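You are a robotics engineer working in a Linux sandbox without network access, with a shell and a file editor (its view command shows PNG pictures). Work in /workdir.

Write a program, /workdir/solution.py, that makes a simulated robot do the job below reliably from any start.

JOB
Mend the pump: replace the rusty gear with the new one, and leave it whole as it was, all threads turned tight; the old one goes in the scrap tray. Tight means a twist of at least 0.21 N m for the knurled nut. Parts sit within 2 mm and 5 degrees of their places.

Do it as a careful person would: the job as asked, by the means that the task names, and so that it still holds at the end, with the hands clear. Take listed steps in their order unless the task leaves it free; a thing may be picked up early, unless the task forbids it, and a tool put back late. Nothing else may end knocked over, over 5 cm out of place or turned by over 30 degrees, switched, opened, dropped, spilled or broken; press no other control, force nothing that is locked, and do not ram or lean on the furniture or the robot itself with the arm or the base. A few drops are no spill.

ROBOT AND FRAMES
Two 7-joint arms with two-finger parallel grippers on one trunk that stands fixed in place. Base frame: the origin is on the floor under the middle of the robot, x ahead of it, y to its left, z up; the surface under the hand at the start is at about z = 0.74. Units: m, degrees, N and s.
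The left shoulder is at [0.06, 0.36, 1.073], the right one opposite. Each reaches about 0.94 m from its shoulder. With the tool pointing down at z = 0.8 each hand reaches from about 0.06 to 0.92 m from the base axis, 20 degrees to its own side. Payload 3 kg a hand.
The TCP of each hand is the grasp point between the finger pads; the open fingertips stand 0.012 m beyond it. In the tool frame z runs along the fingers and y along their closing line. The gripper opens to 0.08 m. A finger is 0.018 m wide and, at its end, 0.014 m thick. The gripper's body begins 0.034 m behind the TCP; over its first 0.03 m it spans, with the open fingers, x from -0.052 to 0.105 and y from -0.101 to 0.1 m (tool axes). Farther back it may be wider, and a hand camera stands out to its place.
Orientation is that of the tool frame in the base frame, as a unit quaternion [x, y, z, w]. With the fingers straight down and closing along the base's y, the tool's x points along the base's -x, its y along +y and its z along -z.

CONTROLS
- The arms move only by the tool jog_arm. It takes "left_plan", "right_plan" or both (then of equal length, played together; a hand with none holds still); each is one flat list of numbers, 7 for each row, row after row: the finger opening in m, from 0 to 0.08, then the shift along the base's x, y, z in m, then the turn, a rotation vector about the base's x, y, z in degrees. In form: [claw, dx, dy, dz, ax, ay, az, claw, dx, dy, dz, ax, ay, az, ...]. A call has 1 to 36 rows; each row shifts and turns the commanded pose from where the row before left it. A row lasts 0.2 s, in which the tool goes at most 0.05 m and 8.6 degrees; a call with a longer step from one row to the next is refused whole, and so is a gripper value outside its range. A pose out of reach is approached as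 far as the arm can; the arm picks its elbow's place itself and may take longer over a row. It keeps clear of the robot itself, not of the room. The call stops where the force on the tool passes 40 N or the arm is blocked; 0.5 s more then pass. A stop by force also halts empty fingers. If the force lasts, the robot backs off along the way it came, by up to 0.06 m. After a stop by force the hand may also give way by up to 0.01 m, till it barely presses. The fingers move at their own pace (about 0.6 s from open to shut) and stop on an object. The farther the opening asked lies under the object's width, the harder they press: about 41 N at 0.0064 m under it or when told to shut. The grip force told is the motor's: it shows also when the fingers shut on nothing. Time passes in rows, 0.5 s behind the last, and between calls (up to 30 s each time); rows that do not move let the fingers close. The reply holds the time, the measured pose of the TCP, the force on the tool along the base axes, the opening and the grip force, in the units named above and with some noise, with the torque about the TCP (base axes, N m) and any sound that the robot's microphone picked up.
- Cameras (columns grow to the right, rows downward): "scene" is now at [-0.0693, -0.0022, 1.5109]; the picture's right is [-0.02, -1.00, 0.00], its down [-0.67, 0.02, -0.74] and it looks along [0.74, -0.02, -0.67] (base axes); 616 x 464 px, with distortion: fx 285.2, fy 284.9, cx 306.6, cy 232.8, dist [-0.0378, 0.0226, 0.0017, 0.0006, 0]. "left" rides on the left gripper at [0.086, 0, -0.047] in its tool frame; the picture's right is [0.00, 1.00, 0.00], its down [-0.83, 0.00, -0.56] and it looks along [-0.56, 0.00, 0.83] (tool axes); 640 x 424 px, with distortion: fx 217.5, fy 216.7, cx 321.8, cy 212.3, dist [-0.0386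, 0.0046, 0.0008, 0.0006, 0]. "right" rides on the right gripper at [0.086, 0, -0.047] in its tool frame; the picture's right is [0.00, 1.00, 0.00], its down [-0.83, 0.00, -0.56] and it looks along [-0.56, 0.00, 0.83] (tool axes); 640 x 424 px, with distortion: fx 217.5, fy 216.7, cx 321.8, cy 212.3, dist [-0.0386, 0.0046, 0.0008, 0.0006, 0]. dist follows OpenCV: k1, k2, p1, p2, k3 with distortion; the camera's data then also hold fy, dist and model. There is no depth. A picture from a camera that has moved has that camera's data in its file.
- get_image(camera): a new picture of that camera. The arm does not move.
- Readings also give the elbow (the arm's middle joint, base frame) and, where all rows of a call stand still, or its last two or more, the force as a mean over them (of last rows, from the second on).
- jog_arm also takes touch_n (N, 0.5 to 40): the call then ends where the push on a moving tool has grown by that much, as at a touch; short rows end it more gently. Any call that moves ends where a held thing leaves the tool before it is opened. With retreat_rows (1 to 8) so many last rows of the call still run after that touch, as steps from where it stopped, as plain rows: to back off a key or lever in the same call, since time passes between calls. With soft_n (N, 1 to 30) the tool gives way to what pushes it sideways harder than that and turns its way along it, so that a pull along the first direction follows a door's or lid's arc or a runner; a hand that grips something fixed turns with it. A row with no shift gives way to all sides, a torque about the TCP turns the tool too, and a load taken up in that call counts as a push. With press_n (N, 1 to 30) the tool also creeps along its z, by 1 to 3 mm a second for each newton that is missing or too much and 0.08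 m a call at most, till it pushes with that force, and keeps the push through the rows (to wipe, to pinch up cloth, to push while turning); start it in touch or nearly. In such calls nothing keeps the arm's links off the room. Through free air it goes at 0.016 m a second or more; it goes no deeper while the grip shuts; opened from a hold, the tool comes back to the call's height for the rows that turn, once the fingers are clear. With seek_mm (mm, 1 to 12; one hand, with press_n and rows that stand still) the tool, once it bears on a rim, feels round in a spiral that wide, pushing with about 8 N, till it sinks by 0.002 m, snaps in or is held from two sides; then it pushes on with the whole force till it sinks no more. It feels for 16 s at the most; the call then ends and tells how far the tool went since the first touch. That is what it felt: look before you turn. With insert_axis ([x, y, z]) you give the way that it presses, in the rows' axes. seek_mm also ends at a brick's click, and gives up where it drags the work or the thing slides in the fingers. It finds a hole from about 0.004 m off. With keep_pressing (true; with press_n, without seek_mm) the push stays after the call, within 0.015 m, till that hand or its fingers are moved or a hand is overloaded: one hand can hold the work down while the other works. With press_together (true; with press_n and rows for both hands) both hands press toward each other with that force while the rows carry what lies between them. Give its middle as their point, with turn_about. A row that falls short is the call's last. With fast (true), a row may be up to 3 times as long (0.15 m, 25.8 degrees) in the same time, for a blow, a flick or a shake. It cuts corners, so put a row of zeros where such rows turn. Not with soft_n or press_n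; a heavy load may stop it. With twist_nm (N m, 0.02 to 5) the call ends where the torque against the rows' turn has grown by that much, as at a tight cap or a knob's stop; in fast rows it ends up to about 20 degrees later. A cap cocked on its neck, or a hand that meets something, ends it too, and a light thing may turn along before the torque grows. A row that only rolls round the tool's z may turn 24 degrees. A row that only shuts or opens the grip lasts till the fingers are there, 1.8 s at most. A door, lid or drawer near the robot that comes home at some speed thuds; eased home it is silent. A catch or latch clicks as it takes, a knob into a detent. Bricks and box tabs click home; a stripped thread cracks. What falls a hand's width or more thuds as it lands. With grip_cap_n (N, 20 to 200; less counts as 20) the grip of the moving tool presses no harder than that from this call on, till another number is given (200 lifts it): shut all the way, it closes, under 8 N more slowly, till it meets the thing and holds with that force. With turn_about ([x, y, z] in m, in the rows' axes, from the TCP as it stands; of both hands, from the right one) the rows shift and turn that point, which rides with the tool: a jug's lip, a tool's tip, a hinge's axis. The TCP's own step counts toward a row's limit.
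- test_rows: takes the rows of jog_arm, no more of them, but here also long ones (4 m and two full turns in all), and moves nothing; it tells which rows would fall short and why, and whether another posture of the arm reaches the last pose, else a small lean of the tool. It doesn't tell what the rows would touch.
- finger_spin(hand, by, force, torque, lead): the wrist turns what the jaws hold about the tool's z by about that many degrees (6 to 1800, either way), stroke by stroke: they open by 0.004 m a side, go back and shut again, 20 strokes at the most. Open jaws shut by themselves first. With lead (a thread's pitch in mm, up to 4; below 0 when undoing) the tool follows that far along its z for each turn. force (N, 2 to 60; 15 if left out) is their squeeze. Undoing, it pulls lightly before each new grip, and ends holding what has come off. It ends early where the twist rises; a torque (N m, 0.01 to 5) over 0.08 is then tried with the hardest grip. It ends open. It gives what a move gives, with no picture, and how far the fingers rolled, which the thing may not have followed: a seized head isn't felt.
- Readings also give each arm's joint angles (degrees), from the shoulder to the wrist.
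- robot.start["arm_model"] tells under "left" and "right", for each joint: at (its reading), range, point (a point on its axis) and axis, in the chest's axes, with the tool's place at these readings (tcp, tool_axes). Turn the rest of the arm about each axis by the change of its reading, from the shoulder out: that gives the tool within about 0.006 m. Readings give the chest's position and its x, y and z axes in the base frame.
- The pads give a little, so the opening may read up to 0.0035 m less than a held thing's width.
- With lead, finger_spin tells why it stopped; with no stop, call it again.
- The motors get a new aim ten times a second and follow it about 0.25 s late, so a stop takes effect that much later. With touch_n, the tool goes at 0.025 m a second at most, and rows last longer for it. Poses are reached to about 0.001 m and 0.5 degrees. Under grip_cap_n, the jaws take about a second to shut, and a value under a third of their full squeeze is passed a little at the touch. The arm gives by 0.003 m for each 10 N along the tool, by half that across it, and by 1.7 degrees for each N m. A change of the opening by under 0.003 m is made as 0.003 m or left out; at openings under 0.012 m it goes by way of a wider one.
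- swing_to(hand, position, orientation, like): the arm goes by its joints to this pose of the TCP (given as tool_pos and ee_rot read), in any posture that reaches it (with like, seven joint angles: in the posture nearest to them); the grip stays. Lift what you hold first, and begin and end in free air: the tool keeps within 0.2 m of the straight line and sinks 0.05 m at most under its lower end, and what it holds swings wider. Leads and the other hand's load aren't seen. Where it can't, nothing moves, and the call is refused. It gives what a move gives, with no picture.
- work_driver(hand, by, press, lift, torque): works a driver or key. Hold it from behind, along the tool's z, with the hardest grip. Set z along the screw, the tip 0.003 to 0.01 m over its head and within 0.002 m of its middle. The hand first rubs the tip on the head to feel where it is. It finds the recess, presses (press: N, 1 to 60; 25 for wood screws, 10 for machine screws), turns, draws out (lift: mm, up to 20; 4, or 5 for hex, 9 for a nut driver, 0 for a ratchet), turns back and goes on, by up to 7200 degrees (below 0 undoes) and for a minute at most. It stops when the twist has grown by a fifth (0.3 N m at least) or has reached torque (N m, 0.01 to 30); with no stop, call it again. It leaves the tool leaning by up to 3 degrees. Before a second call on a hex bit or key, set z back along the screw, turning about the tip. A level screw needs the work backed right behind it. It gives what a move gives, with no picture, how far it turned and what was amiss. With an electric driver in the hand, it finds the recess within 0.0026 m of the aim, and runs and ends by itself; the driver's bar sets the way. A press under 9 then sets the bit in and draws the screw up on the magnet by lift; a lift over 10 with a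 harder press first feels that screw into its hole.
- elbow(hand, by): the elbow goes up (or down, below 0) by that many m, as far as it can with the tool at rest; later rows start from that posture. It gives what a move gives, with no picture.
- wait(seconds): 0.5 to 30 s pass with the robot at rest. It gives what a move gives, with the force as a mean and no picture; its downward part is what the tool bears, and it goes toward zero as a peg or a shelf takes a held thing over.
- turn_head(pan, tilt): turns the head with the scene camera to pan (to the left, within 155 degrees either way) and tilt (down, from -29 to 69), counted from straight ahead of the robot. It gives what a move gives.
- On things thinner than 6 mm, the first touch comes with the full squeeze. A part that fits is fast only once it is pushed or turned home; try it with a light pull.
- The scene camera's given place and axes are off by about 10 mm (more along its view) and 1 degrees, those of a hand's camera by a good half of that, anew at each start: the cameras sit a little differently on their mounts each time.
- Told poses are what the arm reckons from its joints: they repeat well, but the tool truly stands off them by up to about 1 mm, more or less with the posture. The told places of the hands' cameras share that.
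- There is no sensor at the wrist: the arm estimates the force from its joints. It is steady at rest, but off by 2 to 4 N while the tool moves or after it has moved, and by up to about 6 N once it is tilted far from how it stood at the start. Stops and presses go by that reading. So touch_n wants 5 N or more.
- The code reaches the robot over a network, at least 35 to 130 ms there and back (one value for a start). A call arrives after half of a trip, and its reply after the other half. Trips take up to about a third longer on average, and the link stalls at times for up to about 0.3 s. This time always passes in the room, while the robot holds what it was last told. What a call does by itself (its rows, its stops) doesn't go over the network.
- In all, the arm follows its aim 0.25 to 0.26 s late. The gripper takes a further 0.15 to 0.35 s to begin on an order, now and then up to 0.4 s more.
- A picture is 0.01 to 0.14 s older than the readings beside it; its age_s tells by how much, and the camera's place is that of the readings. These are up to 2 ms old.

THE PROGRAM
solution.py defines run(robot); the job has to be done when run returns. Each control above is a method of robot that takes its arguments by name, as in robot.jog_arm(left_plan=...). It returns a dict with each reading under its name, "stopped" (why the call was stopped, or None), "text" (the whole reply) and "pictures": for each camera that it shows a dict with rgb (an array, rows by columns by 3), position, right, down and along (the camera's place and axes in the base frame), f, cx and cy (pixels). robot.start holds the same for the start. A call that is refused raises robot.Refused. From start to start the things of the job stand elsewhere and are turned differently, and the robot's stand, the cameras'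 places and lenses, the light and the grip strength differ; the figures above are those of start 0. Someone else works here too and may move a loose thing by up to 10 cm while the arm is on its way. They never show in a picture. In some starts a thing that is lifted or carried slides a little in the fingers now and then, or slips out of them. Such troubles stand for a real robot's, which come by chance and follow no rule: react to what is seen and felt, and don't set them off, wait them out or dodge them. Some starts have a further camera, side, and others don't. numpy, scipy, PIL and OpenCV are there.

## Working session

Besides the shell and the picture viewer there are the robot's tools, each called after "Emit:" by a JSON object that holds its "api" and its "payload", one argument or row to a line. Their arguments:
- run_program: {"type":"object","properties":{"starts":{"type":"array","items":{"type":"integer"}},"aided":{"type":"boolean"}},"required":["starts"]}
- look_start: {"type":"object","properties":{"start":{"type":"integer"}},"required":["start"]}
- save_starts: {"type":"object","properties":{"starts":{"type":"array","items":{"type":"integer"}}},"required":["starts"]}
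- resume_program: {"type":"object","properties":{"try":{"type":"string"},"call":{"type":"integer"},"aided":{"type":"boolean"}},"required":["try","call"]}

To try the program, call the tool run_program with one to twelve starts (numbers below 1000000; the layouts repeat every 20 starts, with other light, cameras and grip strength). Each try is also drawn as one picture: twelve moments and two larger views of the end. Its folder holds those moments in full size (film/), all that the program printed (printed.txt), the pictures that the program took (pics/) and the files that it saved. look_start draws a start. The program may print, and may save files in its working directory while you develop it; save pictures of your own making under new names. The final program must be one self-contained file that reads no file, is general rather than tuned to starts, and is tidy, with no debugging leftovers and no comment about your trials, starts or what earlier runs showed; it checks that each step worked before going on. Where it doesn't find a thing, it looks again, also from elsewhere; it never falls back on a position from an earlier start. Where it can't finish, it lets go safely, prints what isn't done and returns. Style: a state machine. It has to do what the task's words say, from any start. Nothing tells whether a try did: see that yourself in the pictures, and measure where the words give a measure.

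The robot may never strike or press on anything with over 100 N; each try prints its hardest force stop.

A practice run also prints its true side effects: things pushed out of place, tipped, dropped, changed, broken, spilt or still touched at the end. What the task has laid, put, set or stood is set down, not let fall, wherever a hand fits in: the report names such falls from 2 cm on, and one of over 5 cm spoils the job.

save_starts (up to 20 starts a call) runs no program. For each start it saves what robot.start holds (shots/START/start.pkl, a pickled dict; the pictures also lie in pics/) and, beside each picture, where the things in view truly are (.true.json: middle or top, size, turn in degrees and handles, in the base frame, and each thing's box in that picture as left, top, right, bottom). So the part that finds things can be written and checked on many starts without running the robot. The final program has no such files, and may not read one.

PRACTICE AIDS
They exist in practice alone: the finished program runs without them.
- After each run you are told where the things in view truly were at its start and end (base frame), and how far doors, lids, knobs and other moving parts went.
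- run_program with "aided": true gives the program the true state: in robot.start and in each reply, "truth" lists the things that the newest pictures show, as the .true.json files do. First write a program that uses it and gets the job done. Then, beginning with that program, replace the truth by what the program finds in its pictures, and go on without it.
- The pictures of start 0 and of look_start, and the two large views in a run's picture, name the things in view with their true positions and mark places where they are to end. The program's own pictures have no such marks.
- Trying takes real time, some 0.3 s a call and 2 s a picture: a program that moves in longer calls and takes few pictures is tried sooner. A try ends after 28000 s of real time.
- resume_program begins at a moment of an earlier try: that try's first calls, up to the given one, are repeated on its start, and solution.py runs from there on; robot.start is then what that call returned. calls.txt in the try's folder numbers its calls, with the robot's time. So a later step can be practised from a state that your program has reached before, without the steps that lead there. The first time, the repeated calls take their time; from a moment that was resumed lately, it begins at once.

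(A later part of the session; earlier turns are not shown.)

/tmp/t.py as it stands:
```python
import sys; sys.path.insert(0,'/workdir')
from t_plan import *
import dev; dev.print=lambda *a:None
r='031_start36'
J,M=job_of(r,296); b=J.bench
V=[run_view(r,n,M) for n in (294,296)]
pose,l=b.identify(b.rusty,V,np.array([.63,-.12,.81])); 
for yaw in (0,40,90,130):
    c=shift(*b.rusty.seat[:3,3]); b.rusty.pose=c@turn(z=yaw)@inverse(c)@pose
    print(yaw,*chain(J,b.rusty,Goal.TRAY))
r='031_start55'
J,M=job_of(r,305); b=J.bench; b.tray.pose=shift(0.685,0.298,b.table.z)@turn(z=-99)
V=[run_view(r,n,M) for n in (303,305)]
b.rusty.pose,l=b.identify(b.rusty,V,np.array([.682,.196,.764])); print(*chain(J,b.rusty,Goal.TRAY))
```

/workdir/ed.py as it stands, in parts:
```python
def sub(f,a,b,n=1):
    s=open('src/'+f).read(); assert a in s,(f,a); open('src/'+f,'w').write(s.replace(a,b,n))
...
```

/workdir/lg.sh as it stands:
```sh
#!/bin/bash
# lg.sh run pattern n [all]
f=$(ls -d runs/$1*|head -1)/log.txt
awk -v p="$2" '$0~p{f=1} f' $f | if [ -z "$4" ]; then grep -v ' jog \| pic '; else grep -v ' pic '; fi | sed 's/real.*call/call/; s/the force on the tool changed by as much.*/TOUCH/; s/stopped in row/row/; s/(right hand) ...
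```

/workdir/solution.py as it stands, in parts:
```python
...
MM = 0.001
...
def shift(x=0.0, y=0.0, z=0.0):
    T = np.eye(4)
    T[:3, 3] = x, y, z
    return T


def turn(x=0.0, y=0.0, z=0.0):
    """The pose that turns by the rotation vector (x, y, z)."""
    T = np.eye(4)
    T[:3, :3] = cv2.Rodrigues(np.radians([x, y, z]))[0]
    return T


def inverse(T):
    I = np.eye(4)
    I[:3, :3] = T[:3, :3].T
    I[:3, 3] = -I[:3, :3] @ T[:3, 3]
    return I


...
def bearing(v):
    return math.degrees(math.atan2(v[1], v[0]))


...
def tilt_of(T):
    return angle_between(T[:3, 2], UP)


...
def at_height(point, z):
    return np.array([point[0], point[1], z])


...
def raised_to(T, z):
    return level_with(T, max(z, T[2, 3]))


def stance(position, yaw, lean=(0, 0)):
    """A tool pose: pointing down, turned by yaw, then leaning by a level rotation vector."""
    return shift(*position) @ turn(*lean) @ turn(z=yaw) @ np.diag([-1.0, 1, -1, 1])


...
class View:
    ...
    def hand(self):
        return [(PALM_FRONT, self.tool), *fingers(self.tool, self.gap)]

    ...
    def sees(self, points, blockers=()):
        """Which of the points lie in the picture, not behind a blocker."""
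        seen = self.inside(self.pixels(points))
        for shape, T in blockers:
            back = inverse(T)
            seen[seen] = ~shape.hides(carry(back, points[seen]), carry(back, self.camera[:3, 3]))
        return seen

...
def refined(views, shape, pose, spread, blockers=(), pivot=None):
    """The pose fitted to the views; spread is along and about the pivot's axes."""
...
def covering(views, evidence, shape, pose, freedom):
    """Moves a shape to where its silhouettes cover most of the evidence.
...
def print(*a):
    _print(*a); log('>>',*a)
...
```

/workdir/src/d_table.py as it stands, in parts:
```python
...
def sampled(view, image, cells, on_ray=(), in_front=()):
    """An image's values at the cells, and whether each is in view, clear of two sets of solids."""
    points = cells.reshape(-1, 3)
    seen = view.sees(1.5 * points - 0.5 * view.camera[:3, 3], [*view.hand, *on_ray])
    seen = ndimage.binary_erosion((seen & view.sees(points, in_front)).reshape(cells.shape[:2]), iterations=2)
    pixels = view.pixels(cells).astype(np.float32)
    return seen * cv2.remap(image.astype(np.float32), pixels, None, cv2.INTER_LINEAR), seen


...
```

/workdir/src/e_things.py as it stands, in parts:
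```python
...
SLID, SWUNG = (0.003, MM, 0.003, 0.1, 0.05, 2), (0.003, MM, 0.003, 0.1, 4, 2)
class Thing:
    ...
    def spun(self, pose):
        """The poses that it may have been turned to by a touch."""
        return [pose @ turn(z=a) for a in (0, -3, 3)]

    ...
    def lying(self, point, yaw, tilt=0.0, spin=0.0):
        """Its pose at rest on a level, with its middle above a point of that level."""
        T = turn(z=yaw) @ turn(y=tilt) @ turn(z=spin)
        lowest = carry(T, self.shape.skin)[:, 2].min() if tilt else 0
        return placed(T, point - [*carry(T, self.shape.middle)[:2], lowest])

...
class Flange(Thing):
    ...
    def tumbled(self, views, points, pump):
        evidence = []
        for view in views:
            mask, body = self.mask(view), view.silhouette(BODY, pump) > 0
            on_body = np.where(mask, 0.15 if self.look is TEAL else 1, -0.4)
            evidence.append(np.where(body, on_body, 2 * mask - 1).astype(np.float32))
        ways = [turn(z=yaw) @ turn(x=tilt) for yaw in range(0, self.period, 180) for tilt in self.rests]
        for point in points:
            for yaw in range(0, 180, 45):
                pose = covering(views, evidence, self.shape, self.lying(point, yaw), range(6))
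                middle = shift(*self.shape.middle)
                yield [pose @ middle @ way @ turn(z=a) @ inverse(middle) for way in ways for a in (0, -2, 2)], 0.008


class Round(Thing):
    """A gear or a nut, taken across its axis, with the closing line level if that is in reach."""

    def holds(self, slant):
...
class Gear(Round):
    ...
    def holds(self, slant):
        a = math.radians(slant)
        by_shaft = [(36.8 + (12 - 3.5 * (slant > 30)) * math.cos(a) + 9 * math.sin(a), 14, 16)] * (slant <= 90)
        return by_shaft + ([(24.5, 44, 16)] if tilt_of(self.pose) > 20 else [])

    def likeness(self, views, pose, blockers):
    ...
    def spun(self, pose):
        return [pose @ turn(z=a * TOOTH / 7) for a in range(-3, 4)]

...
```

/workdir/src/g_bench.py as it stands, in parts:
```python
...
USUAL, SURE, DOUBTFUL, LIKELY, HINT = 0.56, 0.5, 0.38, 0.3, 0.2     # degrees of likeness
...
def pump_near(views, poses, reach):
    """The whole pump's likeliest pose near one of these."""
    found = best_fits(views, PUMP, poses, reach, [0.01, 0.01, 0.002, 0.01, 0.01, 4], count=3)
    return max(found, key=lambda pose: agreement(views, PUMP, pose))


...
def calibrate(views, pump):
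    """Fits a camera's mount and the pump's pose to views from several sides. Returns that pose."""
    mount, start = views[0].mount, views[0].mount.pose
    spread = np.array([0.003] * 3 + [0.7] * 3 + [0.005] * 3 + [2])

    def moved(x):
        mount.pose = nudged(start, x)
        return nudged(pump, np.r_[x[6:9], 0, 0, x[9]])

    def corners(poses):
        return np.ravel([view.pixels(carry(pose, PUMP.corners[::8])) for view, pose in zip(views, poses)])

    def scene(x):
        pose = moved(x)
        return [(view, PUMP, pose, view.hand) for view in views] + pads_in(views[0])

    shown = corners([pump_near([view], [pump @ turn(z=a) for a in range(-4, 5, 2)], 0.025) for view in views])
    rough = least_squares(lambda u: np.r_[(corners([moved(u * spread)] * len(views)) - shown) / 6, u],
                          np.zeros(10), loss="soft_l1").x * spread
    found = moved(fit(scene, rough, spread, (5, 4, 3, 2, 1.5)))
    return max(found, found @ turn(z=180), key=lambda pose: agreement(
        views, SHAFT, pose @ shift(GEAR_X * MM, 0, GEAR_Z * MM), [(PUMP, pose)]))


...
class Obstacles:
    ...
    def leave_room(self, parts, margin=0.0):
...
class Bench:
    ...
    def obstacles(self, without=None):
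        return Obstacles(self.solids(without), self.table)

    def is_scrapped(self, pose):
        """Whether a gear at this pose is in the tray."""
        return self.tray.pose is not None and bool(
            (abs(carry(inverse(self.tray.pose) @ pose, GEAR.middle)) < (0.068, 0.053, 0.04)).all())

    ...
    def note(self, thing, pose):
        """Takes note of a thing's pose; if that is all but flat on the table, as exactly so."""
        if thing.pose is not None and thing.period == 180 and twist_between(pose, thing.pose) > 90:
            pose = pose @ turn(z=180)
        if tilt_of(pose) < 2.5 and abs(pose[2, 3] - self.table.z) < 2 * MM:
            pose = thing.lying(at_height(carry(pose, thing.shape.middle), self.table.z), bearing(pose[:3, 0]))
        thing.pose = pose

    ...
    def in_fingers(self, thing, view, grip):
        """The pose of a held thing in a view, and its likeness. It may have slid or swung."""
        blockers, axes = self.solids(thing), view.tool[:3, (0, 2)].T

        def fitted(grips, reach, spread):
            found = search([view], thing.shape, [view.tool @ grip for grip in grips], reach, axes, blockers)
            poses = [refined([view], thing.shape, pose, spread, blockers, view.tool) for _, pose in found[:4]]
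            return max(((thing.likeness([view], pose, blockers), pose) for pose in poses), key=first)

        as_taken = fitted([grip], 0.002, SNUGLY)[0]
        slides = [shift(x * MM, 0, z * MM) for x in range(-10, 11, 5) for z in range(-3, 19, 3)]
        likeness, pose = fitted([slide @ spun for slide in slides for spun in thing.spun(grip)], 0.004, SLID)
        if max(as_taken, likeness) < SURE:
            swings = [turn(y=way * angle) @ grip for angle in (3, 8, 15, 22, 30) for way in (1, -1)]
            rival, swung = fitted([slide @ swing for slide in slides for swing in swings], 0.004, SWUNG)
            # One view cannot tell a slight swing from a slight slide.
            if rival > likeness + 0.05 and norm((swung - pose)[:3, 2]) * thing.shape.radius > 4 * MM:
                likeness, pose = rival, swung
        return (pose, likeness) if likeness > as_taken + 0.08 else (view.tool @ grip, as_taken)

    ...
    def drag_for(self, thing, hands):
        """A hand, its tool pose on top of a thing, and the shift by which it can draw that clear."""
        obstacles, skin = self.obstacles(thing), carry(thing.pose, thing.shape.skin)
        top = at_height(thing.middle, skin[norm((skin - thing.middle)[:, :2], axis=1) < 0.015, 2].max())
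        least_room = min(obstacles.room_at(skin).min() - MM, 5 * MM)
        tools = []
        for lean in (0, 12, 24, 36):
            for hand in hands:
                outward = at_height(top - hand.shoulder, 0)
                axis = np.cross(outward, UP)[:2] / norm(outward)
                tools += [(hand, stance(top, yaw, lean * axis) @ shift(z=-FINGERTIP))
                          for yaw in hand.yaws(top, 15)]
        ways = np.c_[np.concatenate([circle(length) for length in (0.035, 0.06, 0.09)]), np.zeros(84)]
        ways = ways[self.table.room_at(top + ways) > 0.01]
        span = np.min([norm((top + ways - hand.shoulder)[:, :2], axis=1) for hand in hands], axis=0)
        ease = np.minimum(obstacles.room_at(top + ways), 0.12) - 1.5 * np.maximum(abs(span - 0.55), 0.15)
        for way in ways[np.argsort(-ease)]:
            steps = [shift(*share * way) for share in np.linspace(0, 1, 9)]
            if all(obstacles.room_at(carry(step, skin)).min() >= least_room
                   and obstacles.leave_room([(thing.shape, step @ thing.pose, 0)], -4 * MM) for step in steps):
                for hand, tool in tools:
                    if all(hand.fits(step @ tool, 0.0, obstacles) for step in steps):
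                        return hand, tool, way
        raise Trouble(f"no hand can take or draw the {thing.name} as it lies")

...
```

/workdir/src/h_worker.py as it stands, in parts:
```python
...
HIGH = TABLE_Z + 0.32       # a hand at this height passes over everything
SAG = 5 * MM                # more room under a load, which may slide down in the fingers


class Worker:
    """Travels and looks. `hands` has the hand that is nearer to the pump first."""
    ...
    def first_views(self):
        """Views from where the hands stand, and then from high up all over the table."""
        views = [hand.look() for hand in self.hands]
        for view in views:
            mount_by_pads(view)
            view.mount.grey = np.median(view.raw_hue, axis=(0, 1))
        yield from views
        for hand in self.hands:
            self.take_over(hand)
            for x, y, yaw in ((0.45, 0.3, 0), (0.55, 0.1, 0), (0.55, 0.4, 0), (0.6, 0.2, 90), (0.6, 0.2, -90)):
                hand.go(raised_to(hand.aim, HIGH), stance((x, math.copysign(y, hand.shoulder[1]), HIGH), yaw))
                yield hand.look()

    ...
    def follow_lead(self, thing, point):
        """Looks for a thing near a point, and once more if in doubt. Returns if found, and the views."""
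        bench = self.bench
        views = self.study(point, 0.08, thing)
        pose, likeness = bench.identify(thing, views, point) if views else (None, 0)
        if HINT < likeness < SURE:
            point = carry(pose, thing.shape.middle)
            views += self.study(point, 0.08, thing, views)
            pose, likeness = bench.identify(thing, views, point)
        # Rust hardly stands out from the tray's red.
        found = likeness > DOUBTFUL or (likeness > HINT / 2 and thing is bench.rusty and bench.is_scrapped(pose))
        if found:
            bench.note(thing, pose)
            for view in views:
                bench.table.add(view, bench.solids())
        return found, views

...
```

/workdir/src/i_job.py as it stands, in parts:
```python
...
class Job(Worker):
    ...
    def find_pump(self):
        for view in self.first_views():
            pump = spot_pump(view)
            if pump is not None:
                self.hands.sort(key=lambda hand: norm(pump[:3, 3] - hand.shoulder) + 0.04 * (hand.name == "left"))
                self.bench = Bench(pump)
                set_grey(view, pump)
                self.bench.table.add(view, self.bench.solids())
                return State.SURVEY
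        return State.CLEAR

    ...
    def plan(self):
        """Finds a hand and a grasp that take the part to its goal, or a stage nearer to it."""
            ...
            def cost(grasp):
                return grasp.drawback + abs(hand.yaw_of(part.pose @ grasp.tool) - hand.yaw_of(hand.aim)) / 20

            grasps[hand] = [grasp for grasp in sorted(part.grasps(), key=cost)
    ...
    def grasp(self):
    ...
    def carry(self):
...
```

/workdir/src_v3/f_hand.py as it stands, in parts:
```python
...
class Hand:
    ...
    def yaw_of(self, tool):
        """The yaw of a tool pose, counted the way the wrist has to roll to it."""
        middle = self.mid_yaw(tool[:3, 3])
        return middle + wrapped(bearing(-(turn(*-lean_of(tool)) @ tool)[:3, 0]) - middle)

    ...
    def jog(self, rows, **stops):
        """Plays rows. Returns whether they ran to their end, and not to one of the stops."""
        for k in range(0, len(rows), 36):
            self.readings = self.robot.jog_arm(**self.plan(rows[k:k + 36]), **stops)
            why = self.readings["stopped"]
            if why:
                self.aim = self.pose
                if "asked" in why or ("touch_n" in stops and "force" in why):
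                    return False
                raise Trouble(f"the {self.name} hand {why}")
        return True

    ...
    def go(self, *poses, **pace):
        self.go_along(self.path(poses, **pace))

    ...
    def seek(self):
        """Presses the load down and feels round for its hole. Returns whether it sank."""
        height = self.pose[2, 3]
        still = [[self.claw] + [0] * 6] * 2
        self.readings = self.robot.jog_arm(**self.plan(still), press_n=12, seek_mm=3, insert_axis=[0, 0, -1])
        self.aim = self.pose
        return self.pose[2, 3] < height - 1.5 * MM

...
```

Emit:
{"api": "run_program", "payload": {
  "starts": [100,101,102,103,104,105,106,107,108,109]
}}

```text
start 100: the program ran to its end; ended at 1287 s after 573 calls; force stops 0; side effects: none; picture: runs/032_start100/film.png
truly, at the start (base frame, m): drive gear middle [0.73, 0.019, 0.798], turned -90.0 degrees; new gear middle [0.75, -0.345, 0.767], turned -123.0 degrees; wear plate middle [0.73, 0.0, 0.798], turned -90.0 degrees; pump cover middle [0.73, 0.0, 0.813], turned -90.0 degrees; knurled nut middle [0.73, 0.058, 0.832], turned -90.0 degrees; knurled nut middle [0.73, -0.058, 0.832], turned -90.0 degrees; scrap top [0.78, 0.3, 0.744], turned -90.0 degrees; gear block middle [0.79, -0.24, 0.752], turned -90.0 degrees; scrap tray middle [0.78, 0.3, 0.755], turned -90.0 degrees
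truly, at the end (base frame, m): drive gear middle [0.73, 0.019, 0.799], turned -88.0 degrees; wear plate middle [0.73, 0.0, 0.798], turned -90.0 degrees; pump cover middle [0.73, 0.0, 0.813], turned -90.0 degrees; knurled nut middle [0.73, 0.058, 0.832], turned 45.0 degrees; knurled nut middle [0.73, -0.058, 0.832], turned 105.0 degrees; rusty gear middle [0.782, 0.301, 0.771], turned -90.0 degrees; scrap top [0.78, 0.3, 0.744], turned -90.0 degrees
The right hand takes the shaft-side nut to the table.
The right hand takes the far nut to the table.
The right hand takes the cover to the table.
The right hand takes the wear plate to the table.
The left hand takes the rusty gear to the tray.
The right hand takes the new gear to its seat.
The right hand takes the wear plate to its seat.
The right hand takes the cover to its seat.
The right hand takes the far nut to its seat.
The right hand takes the shaft-side nut to its seat.
Done: the new gear is in, the pump is whole and tight, the rusty gear is in the tray.

start 101: the program ran to its end; ended at 1743 s after 659 calls; force stops 0; side effects: none; picture: runs/032_start101/film.png
truly, at the start (base frame, m): drive gear middle [0.63, -0.081, 0.798], turned -90.0 degrees; new gear middle [0.666, -0.258, 0.762], turned 86.0 degrees; wear plate middle [0.63, -0.1, 0.798], turned -90.0 degrees; pump cover middle [0.63, -0.1, 0.813], turned -90.0 degrees; knurled nut middle [0.63, -0.042, 0.832], turned -90.0 degrees; knurled nut middle [0.63, -0.158, 0.832], turned -90.0 degrees; scrap top [0.68, 0.2, 0.744], turned -90.0 degrees; scrap tray middle [0.68, 0.2, 0.755], turned -90.0 degrees; gear block middle [0.739, -0.279, 0.752], turned -98.0 degrees
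truly, at the end (base frame, m): drive gear middle [0.63, -0.081, 0.799], turned -90.0 degrees; new gear middle [0.63, -0.12, 0.787], turned -62.0 degrees; wear plate middle [0.63, -0.1, 0.798], turned -90.0 degrees; pump cover middle [0.63, -0.1, 0.813], turned -90.0 degrees; knurled nut middle [0.63, -0.042, 0.832], turned 116.0 degrees; knurled nut middle [0.63, -0.158, 0.832], turned -61.0 degrees; rusty gear middle [0.682, 0.198, 0.771], turned -136.0 degrees; scrap top [0.68, 0.2, 0.744], turned -90.0 degrees
The right hand takes the shaft-side nut to the table.
The right hand takes the far nut to the table.
The right hand takes the cover to the table.
The right hand takes the wear plate to the table.
The right hand takes the rusty gear to the tray.
Trouble in LIFT: the right hand stopped in row 9 (right hand): the held thing left the tool; the commanded pose is now the measured one
The right hand takes the rusty gear to the tray.
The rusty gear has not got to the tray; trying again.
The right hand takes the new gear to the table.
The right hand takes the new gear to its seat.
The right hand takes the wear plate to its seat.
The right hand takes the cover to its seat.
The right hand takes the far nut to its seat.
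Trouble in CARRY: the right hand stopped in row 12 (right hand): the held thing left the tool; the commanded pose is now the measured one
The right hand takes the far nut to the table.
The right hand takes the far nut to the table.
The right hand takes the far nut to its seat.
The right hand takes the shaft-side nut to its seat.
Done: the new gear is in, the pump is whole and tight, the rusty gear is in the tray.

start 102: the program ran to its end; ended at 1278 s after 531 calls; force stops 0; side effects: none; picture: runs/032_start102/film.png
truly, at the start (base frame, m): drive gear middle [0.63, -0.081, 0.798], turned -90.0 degrees; new gear middle [0.57, -0.302, 0.767], turned 82.0 degrees; wear plate middle [0.63, -0.1, 0.798], turned -90.0 degrees; pump cover middle [0.63, -0.1, 0.813], turned -90.0 degrees; knurled nut middle [0.63, -0.042, 0.832], turned -90.0 degrees; knurled nut middle [0.63, -0.158, 0.832], turned -90.0 degrees; scrap top [0.68, 0.2, 0.744], turned -90.0 degrees; gear block middle [0.69, -0.34, 0.752], turned -90.0 degrees; scrap tray middle [0.68, 0.2, 0.755], turned -90.0 degrees; gear pump leaflet middle [0.914, -0.156, 0.873], turned -102.0 degrees
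truly, at the end (base frame, m): drive gear middle [0.63, -0.081, 0.799], turned -89.0 degrees; new gear middle [0.63, -0.119, 0.787], turned 47.0 degrees; wear plate middle [0.63, -0.1, 0.798], turned -90.0 degrees; pump cover middle [0.63, -0.1, 0.813], turned -90.0 degrees; knurled nut middle [0.63, -0.042, 0.832], turned 75.0 degrees; knurled nut middle [0.63, -0.158, 0.832], turned 96.0 degrees; rusty gear middle [0.666, 0.183, 0.771], turned -16.0 degrees; scrap top [0.68, 0.2, 0.744], turned -90.0 degrees
The right hand takes the shaft-side nut to the table.
The right hand takes the far nut to the table.
The right hand takes the cover to the table.
The right hand takes the wear plate to the table.
The right hand takes the rusty gear to the tray.
The right hand takes the new gear to its seat.
The right hand takes the wear plate to its seat.
The right hand takes the cover to its seat.
The right hand takes the far nut to its seat.
The right hand takes the shaft-side nut to its seat.
Done: the new gear is in, the pump is whole and tight, the rusty gear is in the tray.

start 103: the program ran to its end; ended at 1343 s after 599 calls; force stops 0; side effects: none; picture: runs/032_start103/film.png
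truly, at the start (base frame, m): drive gear middle [0.63, -0.081, 0.798], turned -90.0 degrees; new gear middle [0.58, -0.298, 0.767], turned -177.0 degrees; wear plate middle [0.63, -0.1, 0.798], turned -90.0 degrees; pump cover middle [0.63, -0.1, 0.813], turned -90.0 degrees; knurled nut middle [0.63, -0.042, 0.832], turned -90.0 degrees; knurled nut middle [0.63, -0.158, 0.832], turned -90.0 degrees; scrap top [0.68, 0.2, 0.744], turned -90.0 degrees; scrap tray middle [0.68, 0.2, 0.755], turned -90.0 degrees; gear block middle [0.69, -0.34, 0.752], turned -90.0 degrees
truly, at the end (base frame, m): drive gear middle [0.63, -0.081, 0.799], turned -91.0 degrees; new gear middle [0.63, -0.119, 0.787], turned 132.0 degrees; wear plate middle [0.63, -0.1, 0.798], turned -90.0 degrees; pump cover middle [0.63, -0.1, 0.813], turned -90.0 degrees; knurled nut middle [0.63, -0.042, 0.832], turned 81.0 degrees; knurled nut middle [0.63, -0.158, 0.832], turned 43.0 degrees; rusty gear middle [0.681, 0.175, 0.771], turned 72.0 degrees; scrap top [0.68, 0.2, 0.744], turned -90.0 degrees
The right hand takes the shaft-side nut to the table.
The right hand takes the far nut to the table.
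The right hand takes the cover to the table.
The right hand takes the wear plate to the table.
The right hand takes the rusty gear to the tray.
The right hand takes the new gear to its seat.
The right hand takes the wear plate to its seat.
The right hand takes the cover to its seat.
The right hand takes the far nut to its seat.
The far nut is no longer where it was.
The right hand takes the far nut to its seat.
The right hand takes the shaft-side nut to its seat.
Done: the new gear is in, the pump is whole and tight, the rusty gear is in the tray.

start 104: the program ran to its end; ended at 1241 s after 529 calls; force stops 0; side effects: none; picture: runs/032_start104/film.png
truly, at the start (base frame, m): drive gear middle [0.68, -0.131, 0.798], turned -90.0 degrees; new gear middle [0.688, -0.491, 0.767], turned 124.0 degrees; wear plate middle [0.68, -0.15, 0.798], turned -90.0 degrees; pump cover middle [0.68, -0.15, 0.813], turned -90.0 degrees; knurled nut middle [0.68, -0.092, 0.832], turned -90.0 degrees; knurled nut middle [0.68, -0.208, 0.832], turned -90.0 degrees; scrap top [0.73, 0.15, 0.744], turned -90.0 degrees; scrap tray middle [0.73, 0.15, 0.755], turned -90.0 degrees; gear block middle [0.74, -0.39, 0.752], turned -90.0 degrees
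truly, at the end (base frame, m): drive gear middle [0.68, -0.131, 0.799], turned -91.0 degrees; wear plate middle [0.68, -0.15, 0.798], turned -90.0 degrees; pump cover middle [0.68, -0.15, 0.813], turned -90.0 degrees; knurled nut middle [0.68, -0.092, 0.832], turned 137.0 degrees; knurled nut middle [0.68, -0.208, 0.832], turned 115.0 degrees; rusty gear middle [0.713, 0.12, 0.771], turned -46.0 degrees; scrap top [0.73, 0.15, 0.744], turned -90.0 degrees
The right hand takes the shaft-side nut to the table.
The right hand takes the far nut to the table.
The right hand takes the cover to the table.
The right hand takes the wear plate to the table.
The right hand takes the rusty gear to the tray.
The right hand takes the new gear to its seat.
The right hand takes the wear plate to its seat.
The right hand takes the cover to its seat.
The right hand takes the far nut to its seat.
The right hand takes the shaft-side nut to its seat.
Done: the new gear is in, the pump is whole and tight, the rusty gear is in the tray.

start 105: the program ran to its end; ended at 1267 s after 559 calls; force stops 0; side effects: none; picture: runs/032_start105/film.png
truly, at the start (base frame, m): drive gear middle [0.63, -0.081, 0.798], turned -90.0 degrees; new gear middle [0.608, -0.31, 0.767], turned -154.0 degrees; wear plate middle [0.63, -0.1, 0.798], turned -90.0 degrees; pump cover middle [0.63, -0.1, 0.813], turned -90.0 degrees; knurled nut middle [0.63, -0.042, 0.832], turned -90.0 degrees; knurled nut middle [0.63, -0.158, 0.832], turned -90.0 degrees; scrap top [0.68, 0.2, 0.744], turned -90.0 degrees; scrap tray middle [0.68, 0.2, 0.755], turned -90.0 degrees; gear block middle [0.69, -0.34, 0.752], turned -90.0 degrees
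truly, at the end (base frame, m): drive gear middle [0.63, -0.081, 0.799], turned -92.0 degrees; new gear middle [0.63, -0.12, 0.787], turned -116.0 degrees; wear plate middle [0.63, -0.1, 0.798], turned -90.0 degrees; pump cover middle [0.63, -0.1, 0.813], turned -90.0 degrees; knurled nut middle [0.63, -0.042, 0.832], turned 90.0 degrees; knurled nut middle [0.63, -0.158, 0.832], turned 62.0 degrees; rusty gear middle [0.681, 0.17, 0.771], turned 69.0 degrees; scrap top [0.68, 0.2, 0.744], turned -90.0 degrees
The right hand takes the shaft-side nut to the table.
The right hand takes the far nut to the table.
The right hand takes the cover to the table.
The right hand takes the wear plate to the table.
Trouble in CARRY: the right hand stopped in row 16 (right hand): the held thing left the tool; the commanded pose is now the measured one
The right hand takes the rusty gear to the tray.
The right hand takes the new gear to its seat.
The right hand takes the wear plate to its seat.
The right hand takes the cover to its seat.
The right hand takes the far nut to its seat.
The right hand takes the shaft-side nut to its seat.
Done: the new gear is in, the pump is whole and tight, the rusty gear is in the tray.

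start 106: the program ran to its end; ended at 1268 s after 529 calls; force stops 0; side effects: none; picture: runs/032_start106/film.png
truly, at the start (base frame, m): drive gear middle [0.73, -0.081, 0.798], turned -90.0 degrees; new gear middle [0.627, -0.111, 0.767], turned 17.0 degrees; wear plate middle [0.73, -0.1, 0.798], turned -90.0 degrees; pump cover middle [0.73, -0.1, 0.813], turned -90.0 degrees; knurled nut middle [0.73, -0.042, 0.832], turned -90.0 degrees; knurled nut middle [0.73, -0.158, 0.832], turned -90.0 degrees; scrap top [0.78, 0.2, 0.744], turned -90.0 degrees; scrap tray middle [0.78, 0.2, 0.755], turned -90.0 degrees; gear block middle [0.79, -0.34, 0.752], turned -90.0 degrees
truly, at the end (base frame, m): drive gear middle [0.73, -0.081, 0.799], turned -87.0 degrees; new gear middle [0.73, -0.119, 0.787], turned 47.0 degrees; wear plate middle [0.73, -0.1, 0.798], turned -90.0 degrees; pump cover middle [0.73, -0.1, 0.813], turned -90.0 degrees; knurled nut middle [0.73, -0.042, 0.832], turned 64.0 degrees; knurled nut middle [0.73, -0.158, 0.832], turned 58.0 degrees; rusty gear middle [0.764, 0.172, 0.771], turned -136.0 degrees; scrap top [0.78, 0.2, 0.744], turned -90.0 degrees
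The right hand takes the shaft-side nut to the table.
The right hand takes the far nut to the table.
The right hand takes the cover to the table.
The right hand takes the wear plate to the table.
The right hand takes the rusty gear to the tray.
The right hand takes the new gear to its seat.
The right hand takes the wear plate to its seat.
The wear plate is no longer where it was.
The right hand takes the wear plate to its seat.
The right hand takes the cover to its seat.
The right hand takes the far nut to its seat.
The right hand takes the shaft-side nut to its seat.
Done: the new gear is in, the pump is whole and tight, the rusty gear is in the tray.

start 107: the program ran to its end; ended at 1496 s after 625 calls; force stops 0; side effects: none; picture: runs/032_start107/film.png
truly, at the start (base frame, m): drive gear middle [0.73, -0.081, 0.798], turned -90.0 degrees; new gear middle [0.839, -0.21, 0.767], turned -94.0 degrees; wear plate middle [0.73, -0.1, 0.798], turned -90.0 degrees; pump cover middle [0.73, -0.1, 0.813], turned -90.0 degrees; knurled nut middle [0.73, -0.042, 0.832], turned -90.0 degrees; knurled nut middle [0.73, -0.158, 0.832], turned -90.0 degrees; scrap top [0.78, 0.2, 0.744], turned -90.0 degrees; gear block middle [0.79, -0.34, 0.752], turned -90.0 degrees; scrap tray middle [0.78, 0.2, 0.755], turned -90.0 degrees
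truly, at the end (base frame, m): drive gear middle [0.73, -0.081, 0.799], turned -91.0 degrees; new gear middle [0.73, -0.12, 0.787], turned -145.0 degrees; wear plate middle [0.73, -0.1, 0.798], turned -90.0 degrees; pump cover middle [0.73, -0.1, 0.813], turned -89.0 degrees; knurled nut middle [0.73, -0.042, 0.832], turned -31.0 degrees; knurled nut middle [0.73, -0.158, 0.832], turned 85.0 degrees; rusty gear middle [0.762, 0.17, 0.771], turned -135.0 degrees; scrap top [0.78, 0.2, 0.744], turned -90.0 degrees
The right hand takes the shaft-side nut to the table.
Trouble in CARRY: the right hand stopped in row 16 (right hand): the held thing left the tool; the commanded pose is now the measured one
The right hand takes the far nut to the table.
The right hand takes the cover to the table.
The right hand takes the wear plate to the table.
The wear plate has not got to the table; trying again.
The right hand takes the rusty gear to the tray.
The right hand takes the new gear to the table.
The right hand takes the new gear to the table.
The right hand takes the new gear to its seat.
The right hand takes the wear plate to its seat.
The right hand takes the cover to its seat.
The right hand takes the far nut to its seat.
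The right hand takes the shaft-side nut to the table.
The right hand takes the shaft-side nut to the table.
The right hand takes the shaft-side nut to its seat.
Done: the new gear is in, the pump is whole and tight, the rusty gear is in the tray.

start 108: the program ran to its end; ended at 1386 s after 614 calls; force stops 0; side effects: none; picture: runs/032_start108/film.png
truly, at the start (base frame, m): drive gear middle [0.63, -0.181, 0.798], turned -90.0 degrees; new gear middle [0.76, -0.24, 0.767], turned 31.0 degrees; wear plate middle [0.63, -0.2, 0.798], turned -90.0 degrees; pump cover middle [0.63, -0.2, 0.813], turned -90.0 degrees; knurled nut middle [0.63, -0.142, 0.832], turned -90.0 degrees; knurled nut middle [0.63, -0.258, 0.832], turned -90.0 degrees; scrap top [0.68, 0.1, 0.744], turned -90.0 degrees; scrap tray middle [0.68, 0.1, 0.755], turned -90.0 degrees; gear block middle [0.69, -0.44, 0.752], turned -90.0 degrees
truly, at the end (base frame, m): drive gear middle [0.63, -0.181, 0.799], turned -91.0 degrees; new gear middle [0.63, -0.22, 0.787], turned -8.0 degrees; wear plate middle [0.63, -0.2, 0.798], turned -90.0 degrees; pump cover middle [0.63, -0.2, 0.813], turned -90.0 degrees; knurled nut middle [0.63, -0.142, 0.832], turned 86.0 degrees; knurled nut middle [0.63, -0.258, 0.832], turned 87.0 degrees; rusty gear middle [0.68, 0.101, 0.771], turned -99.0 degrees; scrap top [0.68, 0.1, 0.744], turned -90.0 degrees; gear block middle [0.69, -0.44, 0.752], turned -90.0 degrees
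The right hand takes the shaft-side nut to the table.
The right hand takes the far nut to the table.
The right hand takes the cover to the table.
The right hand takes the wear plate to the table.
The right hand takes the rusty gear to the tray.
Trouble in LIFT: the right hand stopped in row 10 (right hand): the held thing left the tool; the commanded pose is now the measured one
The right hand takes the rusty gear to the tray.
Trouble in CARRY: the right hand stopped in row 6 (right hand): the held thing left the tool; the commanded pose is now the measured one
The right hand takes the rusty gear to the tray.
The right hand takes the new gear to its seat.
The right hand takes the wear plate to its seat.
The right hand takes the cover to its seat.
The right hand takes the far nut to its seat.
The right hand takes the shaft-side nut to its seat.
Done: the new gear is in, the pump is whole and tight, the rusty gear is in the tray.

start 109: the program ran to its end; ended at 1183 s after 565 calls; force stops 0; side effects: none; picture: runs/032_start109/film.png
truly, at the start (base frame, m): drive gear middle [0.63, -0.181, 0.798], turned -90.0 degrees; new gear middle [0.74, -0.299, 0.767], turned -57.0 degrees; wear plate middle [0.63, -0.2, 0.798], turned -90.0 degrees; pump cover middle [0.63, -0.2, 0.813], turned -90.0 degrees; knurled nut middle [0.63, -0.142, 0.832], turned -90.0 degrees; knurled nut middle [0.63, -0.258, 0.832], turned -90.0 degrees; scrap top [0.68, 0.1, 0.744], turned -90.0 degrees; gear block middle [0.69, -0.44, 0.752], turned -90.0 degrees; scrap tray middle [0.68, 0.1, 0.755], turned -90.0 degrees
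truly, at the end (base frame, m): drive gear middle [0.63, -0.181, 0.799], turned -90.0 degrees; new gear middle [0.63, -0.22, 0.787], turned -90.0 degrees; wear plate middle [0.63, -0.2, 0.798], turned -90.0 degrees; pump cover middle [0.63, -0.2, 0.813], turned -90.0 degrees; knurled nut middle [0.63, -0.142, 0.832], turned 82.0 degrees; knurled nut middle [0.63, -0.258, 0.832], turned 76.0 degrees; rusty gear middle [0.682, 0.098, 0.771], turned -76.0 degrees; scrap top [0.68, 0.1, 0.744], turned -90.0 degrees; gear block middle [0.69, -0.44, 0.752], turned -90.0 degrees
The right hand takes the shaft-side nut to the table.
The right hand takes the far nut to the table.
The right hand takes the cover to the table.
The right hand takes the wear plate to the table.
The right hand takes the rusty gear to the tray.
The right hand takes the new gear to its seat.
The right hand takes the wear plate to its seat.
The right hand takes the cover to its seat.
The right hand takes the far nut to its seat.
The right hand takes the shaft-side nut to its seat.
Done: the new gear is in, the pump is whole and tight, the rusty gear is in the tray.
```

```bash
cd /workdir; ls runs | tail -3; ./lg.sh 032_start107 '== TIGHTEN far' 30 a | cut -c1-200; grep -n -i 'twist\|torque' runs/032_start107/calls.txt | tail -6 | cut -c1-260; ls runs/032_start107
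```

```text
032_start107
032_start108
032_start109
1156.5 == TIGHTEN far nut SEAT call 466
1163.8 jog r 33 {'twist_nm': 0.5} (729.8,-158.4,839.5) yaw 180.8 lean [-0. 0.1] gap 27.8 F [ 0.9 2. -0.7] err [0. 0. 0.] q -14 51 39 88 -37 54 -144 STOP row 20 the torque grew by the amount asked; the
1163.8 wound False est z 832.0 grip 37.9 
1164.9 jog r 1 (729.9,-158.4,839.5) yaw 181.4 lean [-0. 0.1] gap 38.9 F [-1.1 -1. 0.2] err [0.1 0. 0. ] q -14 51 39 88 -37 54 -145 
1168.1 jog r 13 (729.5,-158.5,839.1) yaw 216.3 lean [-0.1 -0. ] gap 38.9 F [-0.9 -0.9 0. ] err [-0.3 -0. -0.5] q -18 54 44 88 -42 56 -177 
1169.3 jog r 2 (729.6,-158.7,839.2) yaw 216.3 lean [-0.1 -0. ] gap 28.1 F [-1.6 -1.6 0.4] err [-0.2 -0.2 -0.4] q -18 54 44 88 -42 56 -177 
1170.3 jog r 13 {'twist_nm': 0.25} (729.6,-158.6,839.2) yaw 215.9 lean [-0.1 -0. ] gap 28.1 F [-1.6 -1.8 2.2] err [0. 0. 0.] q -17 54 44 88 -42 56 -177 STOP row 3 the torque grew by the amount asked; 
1170.3 wound False est z 832.0 grip 38.4 
1171.4 jog r 1 (729.6,-158.6,839.2) yaw 216.0 lean [-0.1 -0. ] gap 38.9 F [-1.3 -1.1 0.9] err [0. 0. 0.] q -17 54 44 88 -42 56 -177 
1174.0 jog r 10 (729.7,-158.8,839.5) yaw 216.0 lean [-0.1 -0. ] gap 38.9 F [-0.4 -0.7 1.1] err [-0.1 -0.3 -0.1] q -17 54 44 88 -42 56 -177 
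1175.3 jog r 2 (729.6,-158.6,839.4) yaw 216.0 lean [-0.1 -0. ] gap 28.1 F [-0.7 -2.7 2.2] err [-0.2 -0.1 -0.2] q -17 54 44 88 -42 56 -177 
1176.5 jog r 33 {'twist_nm': 0.5} (729.7,-158.5,839.4) yaw 215.3 lean [-0.1 -0. ] gap 28.1 F [-0.2 2. 0.7] err [0. 0. 0.] q -17 54 43 88 -42 56 -176 STOP row 3 the torque grew by the amount asked; the
1176.5 wound False est z 832.0 grip 37.7 
1177.4 jog r 1 (729.7,-158.5,839.4) yaw 215.7 lean [-0.1 -0. ] gap 38.9 F [-0.2 -0.4 0.6] err [0. 0. 0.] q -17 54 43 88 -42 56 -177 
1180.0 jog r 10 (729.8,-158.5,839.8) yaw 216.4 lean [-0.1 -0. ] gap 38.9 F [ 0.1 -0.3 1.2] err [-0. -0. 0.2] q -17 54 43 88 -42 56 -177 
1181.2 jog r 2 (730.0,-158.6,839.7) yaw 216.4 lean [-0.1 -0. ] gap 28.1 F [-0.2 0.2 1.3] err [ 0.2 -0.1 0.1] q -17 54 43 88 -42 56 -177 
1182.4 jog r 13 {'twist_nm': 0.25} (730.3,-158.4,839.7) yaw 214.9 lean [ 0. -0.] gap 28.1 F [0.9 1.2 0.3] err [0. 0. 0.] q -17 53 43 88 -42 56 -176 STOP row 4 the torque grew by the amount asked; the 
1182.4 wound False est z 832.0 grip 37.8 
1182.4 == RELEASE far nut SEAT call 479
1183.5 jog r 1 (730.3,-158.4,839.7) yaw 215.7 lean [ 0. -0.] gap 38.9 F [-0.5 0.9 -0.3] err [0. 0. 0.] q -17 54 43 88 -42 56 -177 
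1184.9 jog r 4 (730.2,-158.6,850.3) yaw 215.7 lean [ 0. -0.] gap 38.9 F [-0.6 0.7 0.8] err [-0.1 -0.2 0.3] q -18 52 44 88 -41 56 -177 
1184.9 == LOCATE far nut SEAT call 481
1187.3 jog r 9 (691.4,-170.4,911.9) yaw 216.7 lean [-0.1 0.1] gap 79.9 F [-0.3 0.1 0.2] err [-0.1 -0.4 0.1] q -25 42 50 100 -37 57 -178 
1187.3 anchor [-0.2 0.2 0. ]
1191.5 jog r 17 (691.2,-170.0,912.1) yaw 139.8 lean [-0.1 0.1] gap 79.9 F [-0.2 -1.3 0.4] err [-0.3 -0. 0.3] q -15 35 36 100 -25 53 -108 
1191.5 anchor [ 0. -0.1 0.1]
1191.5 identify far nut 0.77 near [ 729.8 -158.5 831.8] (729.7,-157.8,815.4) tilt 0.9 yaw -102.8 0.77@1 0.1s seat-miss [-0.1 0.7 -0.2]
1191.5 == CHOOSE far nut SEAT call 485
1191.5 == LOCATE shaft-side nut SEAT call 485
1195.0 jog r 11 (613.2,-270.5,835.7) yaw 157.6 lean [-0.2 -0.2] gap 79.9 F [-0.3 0.6 0.2] err [-0.2 -0.6 0.1] q -28 30 36 124 -31 36 -127 
calls.txt
film
film.png
log.txt
meta.pkl
pics
printed.txt
solution.py
```

View /workdir/runs/032_start107/film.png

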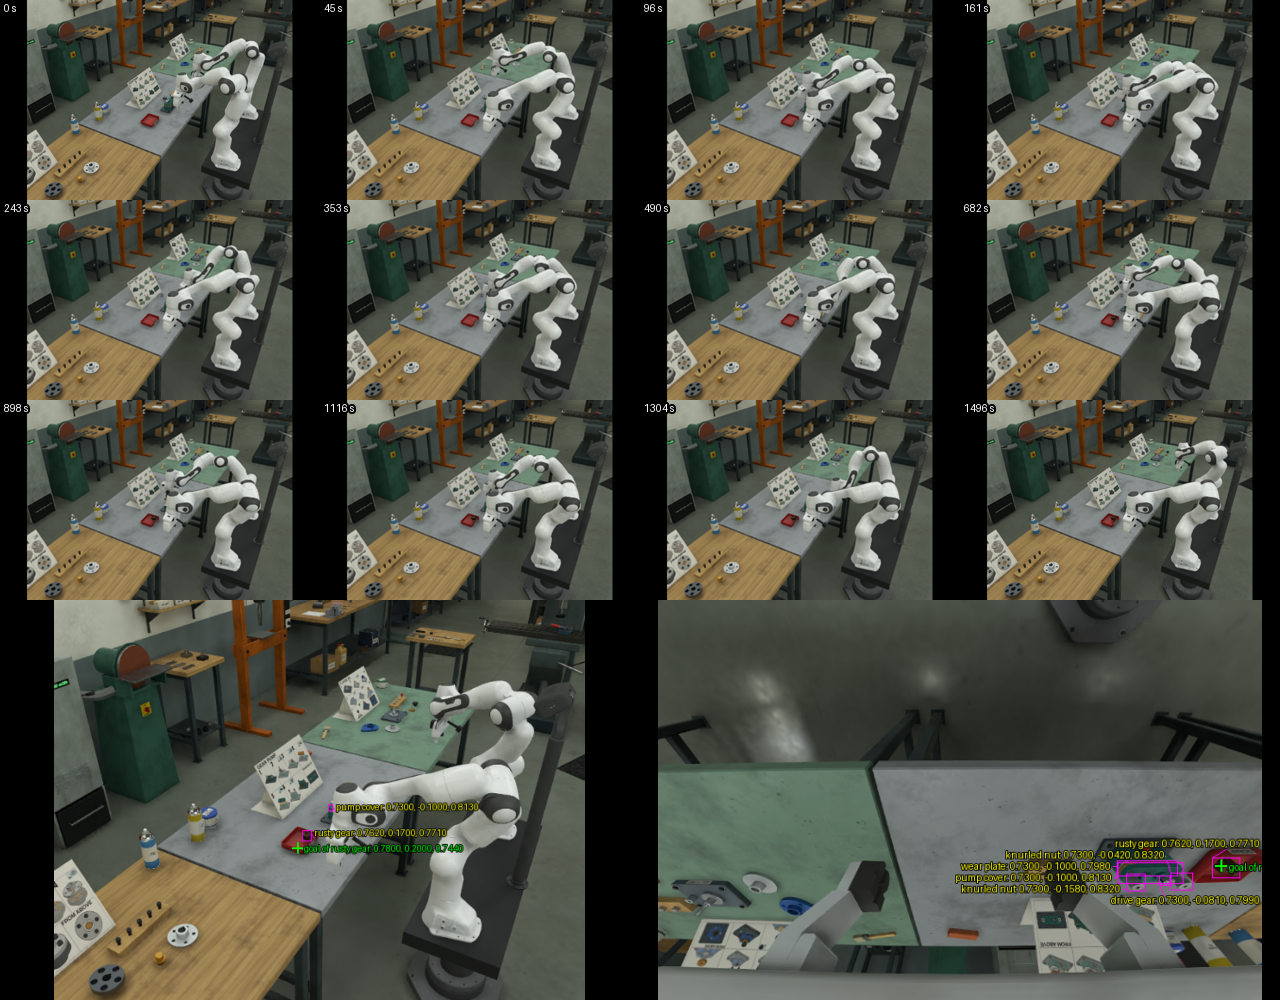

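```bash
cd /workdir; cat > /tmp/e.py <<'E'
from ed import *
sub('d_table.py','''    seen = ndimage.binary_erosion((seen & view.sees(points, in_front)).reshape(cells.shape[:2]), iterations=2)
''','''    seen &= view.sees(points, in_front)
    seen = ndimage.binary_erosion(seen.reshape(cells.shape[:2]), iterations=2)
''')
sub('e_things.py','''        for point in points:
            for yaw in range(0, 180, 45):
                pose = covering(views, evidence, self.shape, self.lying(point, yaw), range(6))
                middle = shift(*self.shape.middle)
                yield [pose @ middle @ way @ turn(z=a) @ inverse(middle) for way in ways for a in (0, -2, 2)], 0.008
''','''        middle = shift(*self.shape.middle)
        ways = [middle @ way @ turn(z=a) @ inverse(middle) for way in ways for a in (0, -2, 2)]
        for point in points:
            for yaw in range(0, 180, 45):
                pose = covering(views, evidence, self.shape, self.lying(point, yaw), range(6))
                yield [pose @ way for way in ways], 0.008
''')
sub('e_things.py','''        by_shaft = [(36.8 + (12 - 3.5 * (slant > 30)) * math.cos(a) + 9 * math.sin(a), 14, 16)] * (slant <= 90)
        return by_shaft + ([(24.5, 44, 16)] if tilt_of(self.pose) > 20 else [])
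''','''        clear_of_wheel = 36.8 + (12 - 3.5 * (slant > 30)) * math.cos(a) + 9 * math.sin(a)
        by_shaft = [(clear_of_wheel, 14, 16)] if slant <= 90 else []
        by_wheel = [(24.5, 44, 16)] if tilt_of(self.pose) > 20 else []
        return by_shaft + by_wheel
''')
sub('f_hand.py','''        self.readings = self.robot.jog_arm(**self.plan(still), press_n=12, seek_mm=3, insert_axis=[0, 0, -1])
''','''        self.readings = self.robot.jog_arm(
            **self.plan(still), press_n=12, seek_mm=3, insert_axis=[0, 0, -1])
''')
sub('g_bench.py','''    shown = corners([pump_near([view], [pump @ turn(z=a) for a in range(-4, 5, 2)], 0.025) for view in views])
''','''    guesses = [pump @ turn(z=a) for a in range(-4, 5, 2)]
    shown = corners([pump_near([view], guesses, 0.025) for view in views])
''')
sub('g_bench.py','''            pose = thing.lying(at_height(carry(pose, thing.shape.middle), self.table.z), bearing(pose[:3, 0]))
''','''            foot = at_height(carry(pose, thing.shape.middle), self.table.z)
            pose = thing.lying(foot, bearing(pose[:3, 0]))
''')
sub('g_bench.py','''            poses = [refined([view], thing.shape, pose, spread, blockers, view.tool) for _, pose in found[:4]]
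''','''            poses = [refined([view], thing.shape, pose, spread, blockers, view.tool)
                     for _, pose in found[:4]]
''')
sub('g_bench.py','''        likeness, pose = fitted([slide @ spun for slide in slides for spun in thing.spun(grip)], 0.004, SLID)
''','''        spins = thing.spun(grip)
        likeness, pose = fitted([slide @ spin for slide in slides for spin in spins], 0.004, SLID)
''')
sub('g_bench.py','''                   and obstacles.leave_room([(thing.shape, step @ thing.pose, 0)], -4 * MM) for step in steps):
''','''                   and obstacles.leave_room([(thing.shape, step @ thing.pose, 0)], -4 * MM)
                   for step in steps):
''')
sub('h_worker.py','''            for x, y, yaw in ((0.45, 0.3, 0), (0.55, 0.1, 0), (0.55, 0.4, 0), (0.6, 0.2, 90), (0.6, 0.2, -90)):
                hand.go(raised_to(hand.aim, HIGH), stance((x, math.copysign(y, hand.shoulder[1]), HIGH), yaw))
''','''            for x, y, yaw in OVERVIEWS:
                position = x, math.copysign(y, hand.shoulder[1]), HIGH
                hand.go(raised_to(hand.aim, HIGH), stance(position, yaw))
''')
sub('h_worker.py','''which may slide down in the fingers
''','''which may slide down in the fingers
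# Where a hand looks for the pump from: ahead, to its own side, and its yaw.
OVERVIEWS = ((0.45, 0.3, 0), (0.55, 0.1, 0), (0.55, 0.4, 0), (0.6, 0.2, 90), (0.6, 0.2, -90))
''')
sub('h_worker.py','''        found = likeness > DOUBTFUL or (likeness > HINT / 2 and thing is bench.rusty and bench.is_scrapped(pose))
''','''        in_tray = thing is bench.rusty and likeness > HINT / 2 and bench.is_scrapped(pose)
        found = likeness > DOUBTFUL or in_tray
''')
sub('i_job.py','''                self.hands.sort(key=lambda hand: norm(pump[:3, 3] - hand.shoulder) + 0.04 * (hand.name == "left"))
''','''                self.hands.sort(
                    key=lambda hand: norm(pump[:3, 3] - hand.shoulder) + 0.04 * (hand.name == "left"))
''')
sub('i_job.py','''                return grasp.drawback + abs(hand.yaw_of(part.pose @ grasp.tool) - hand.yaw_of(hand.aim)) / 20
''','''                roll = hand.yaw_of(part.pose @ grasp.tool) - hand.yaw_of(hand.aim)
                return grasp.drawback + abs(roll) / 20
''')
E
python3 /tmp/e.py && ./build.sh && awk 'length>108' solution.py | wc -l; grep -n -i 'truth\|debug\|open(\|pickle\|todo\|start 0\|earlier run' solution.py; python3 -c "import solution; print('imports fine')"; python3 t_id.py 031_start55 rusty 303,305@682,196,764; python3 /tmp/t.py | grep '^[0-9r]' | head; cp solution.py clean_v1.py
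```

```text
2234 lines
0
imports fine
[303, 305] [682. 196. 764.] 0.62 (array([681.4, 195.2, 763.6]), 42.1) 7.9 s
0 r:TRAY43(1s)
40 r:TRAY43(2s)
90 r:TRAY43(2s)
130 r:TRAY43(1s)
r:TRAY0(1s)
```

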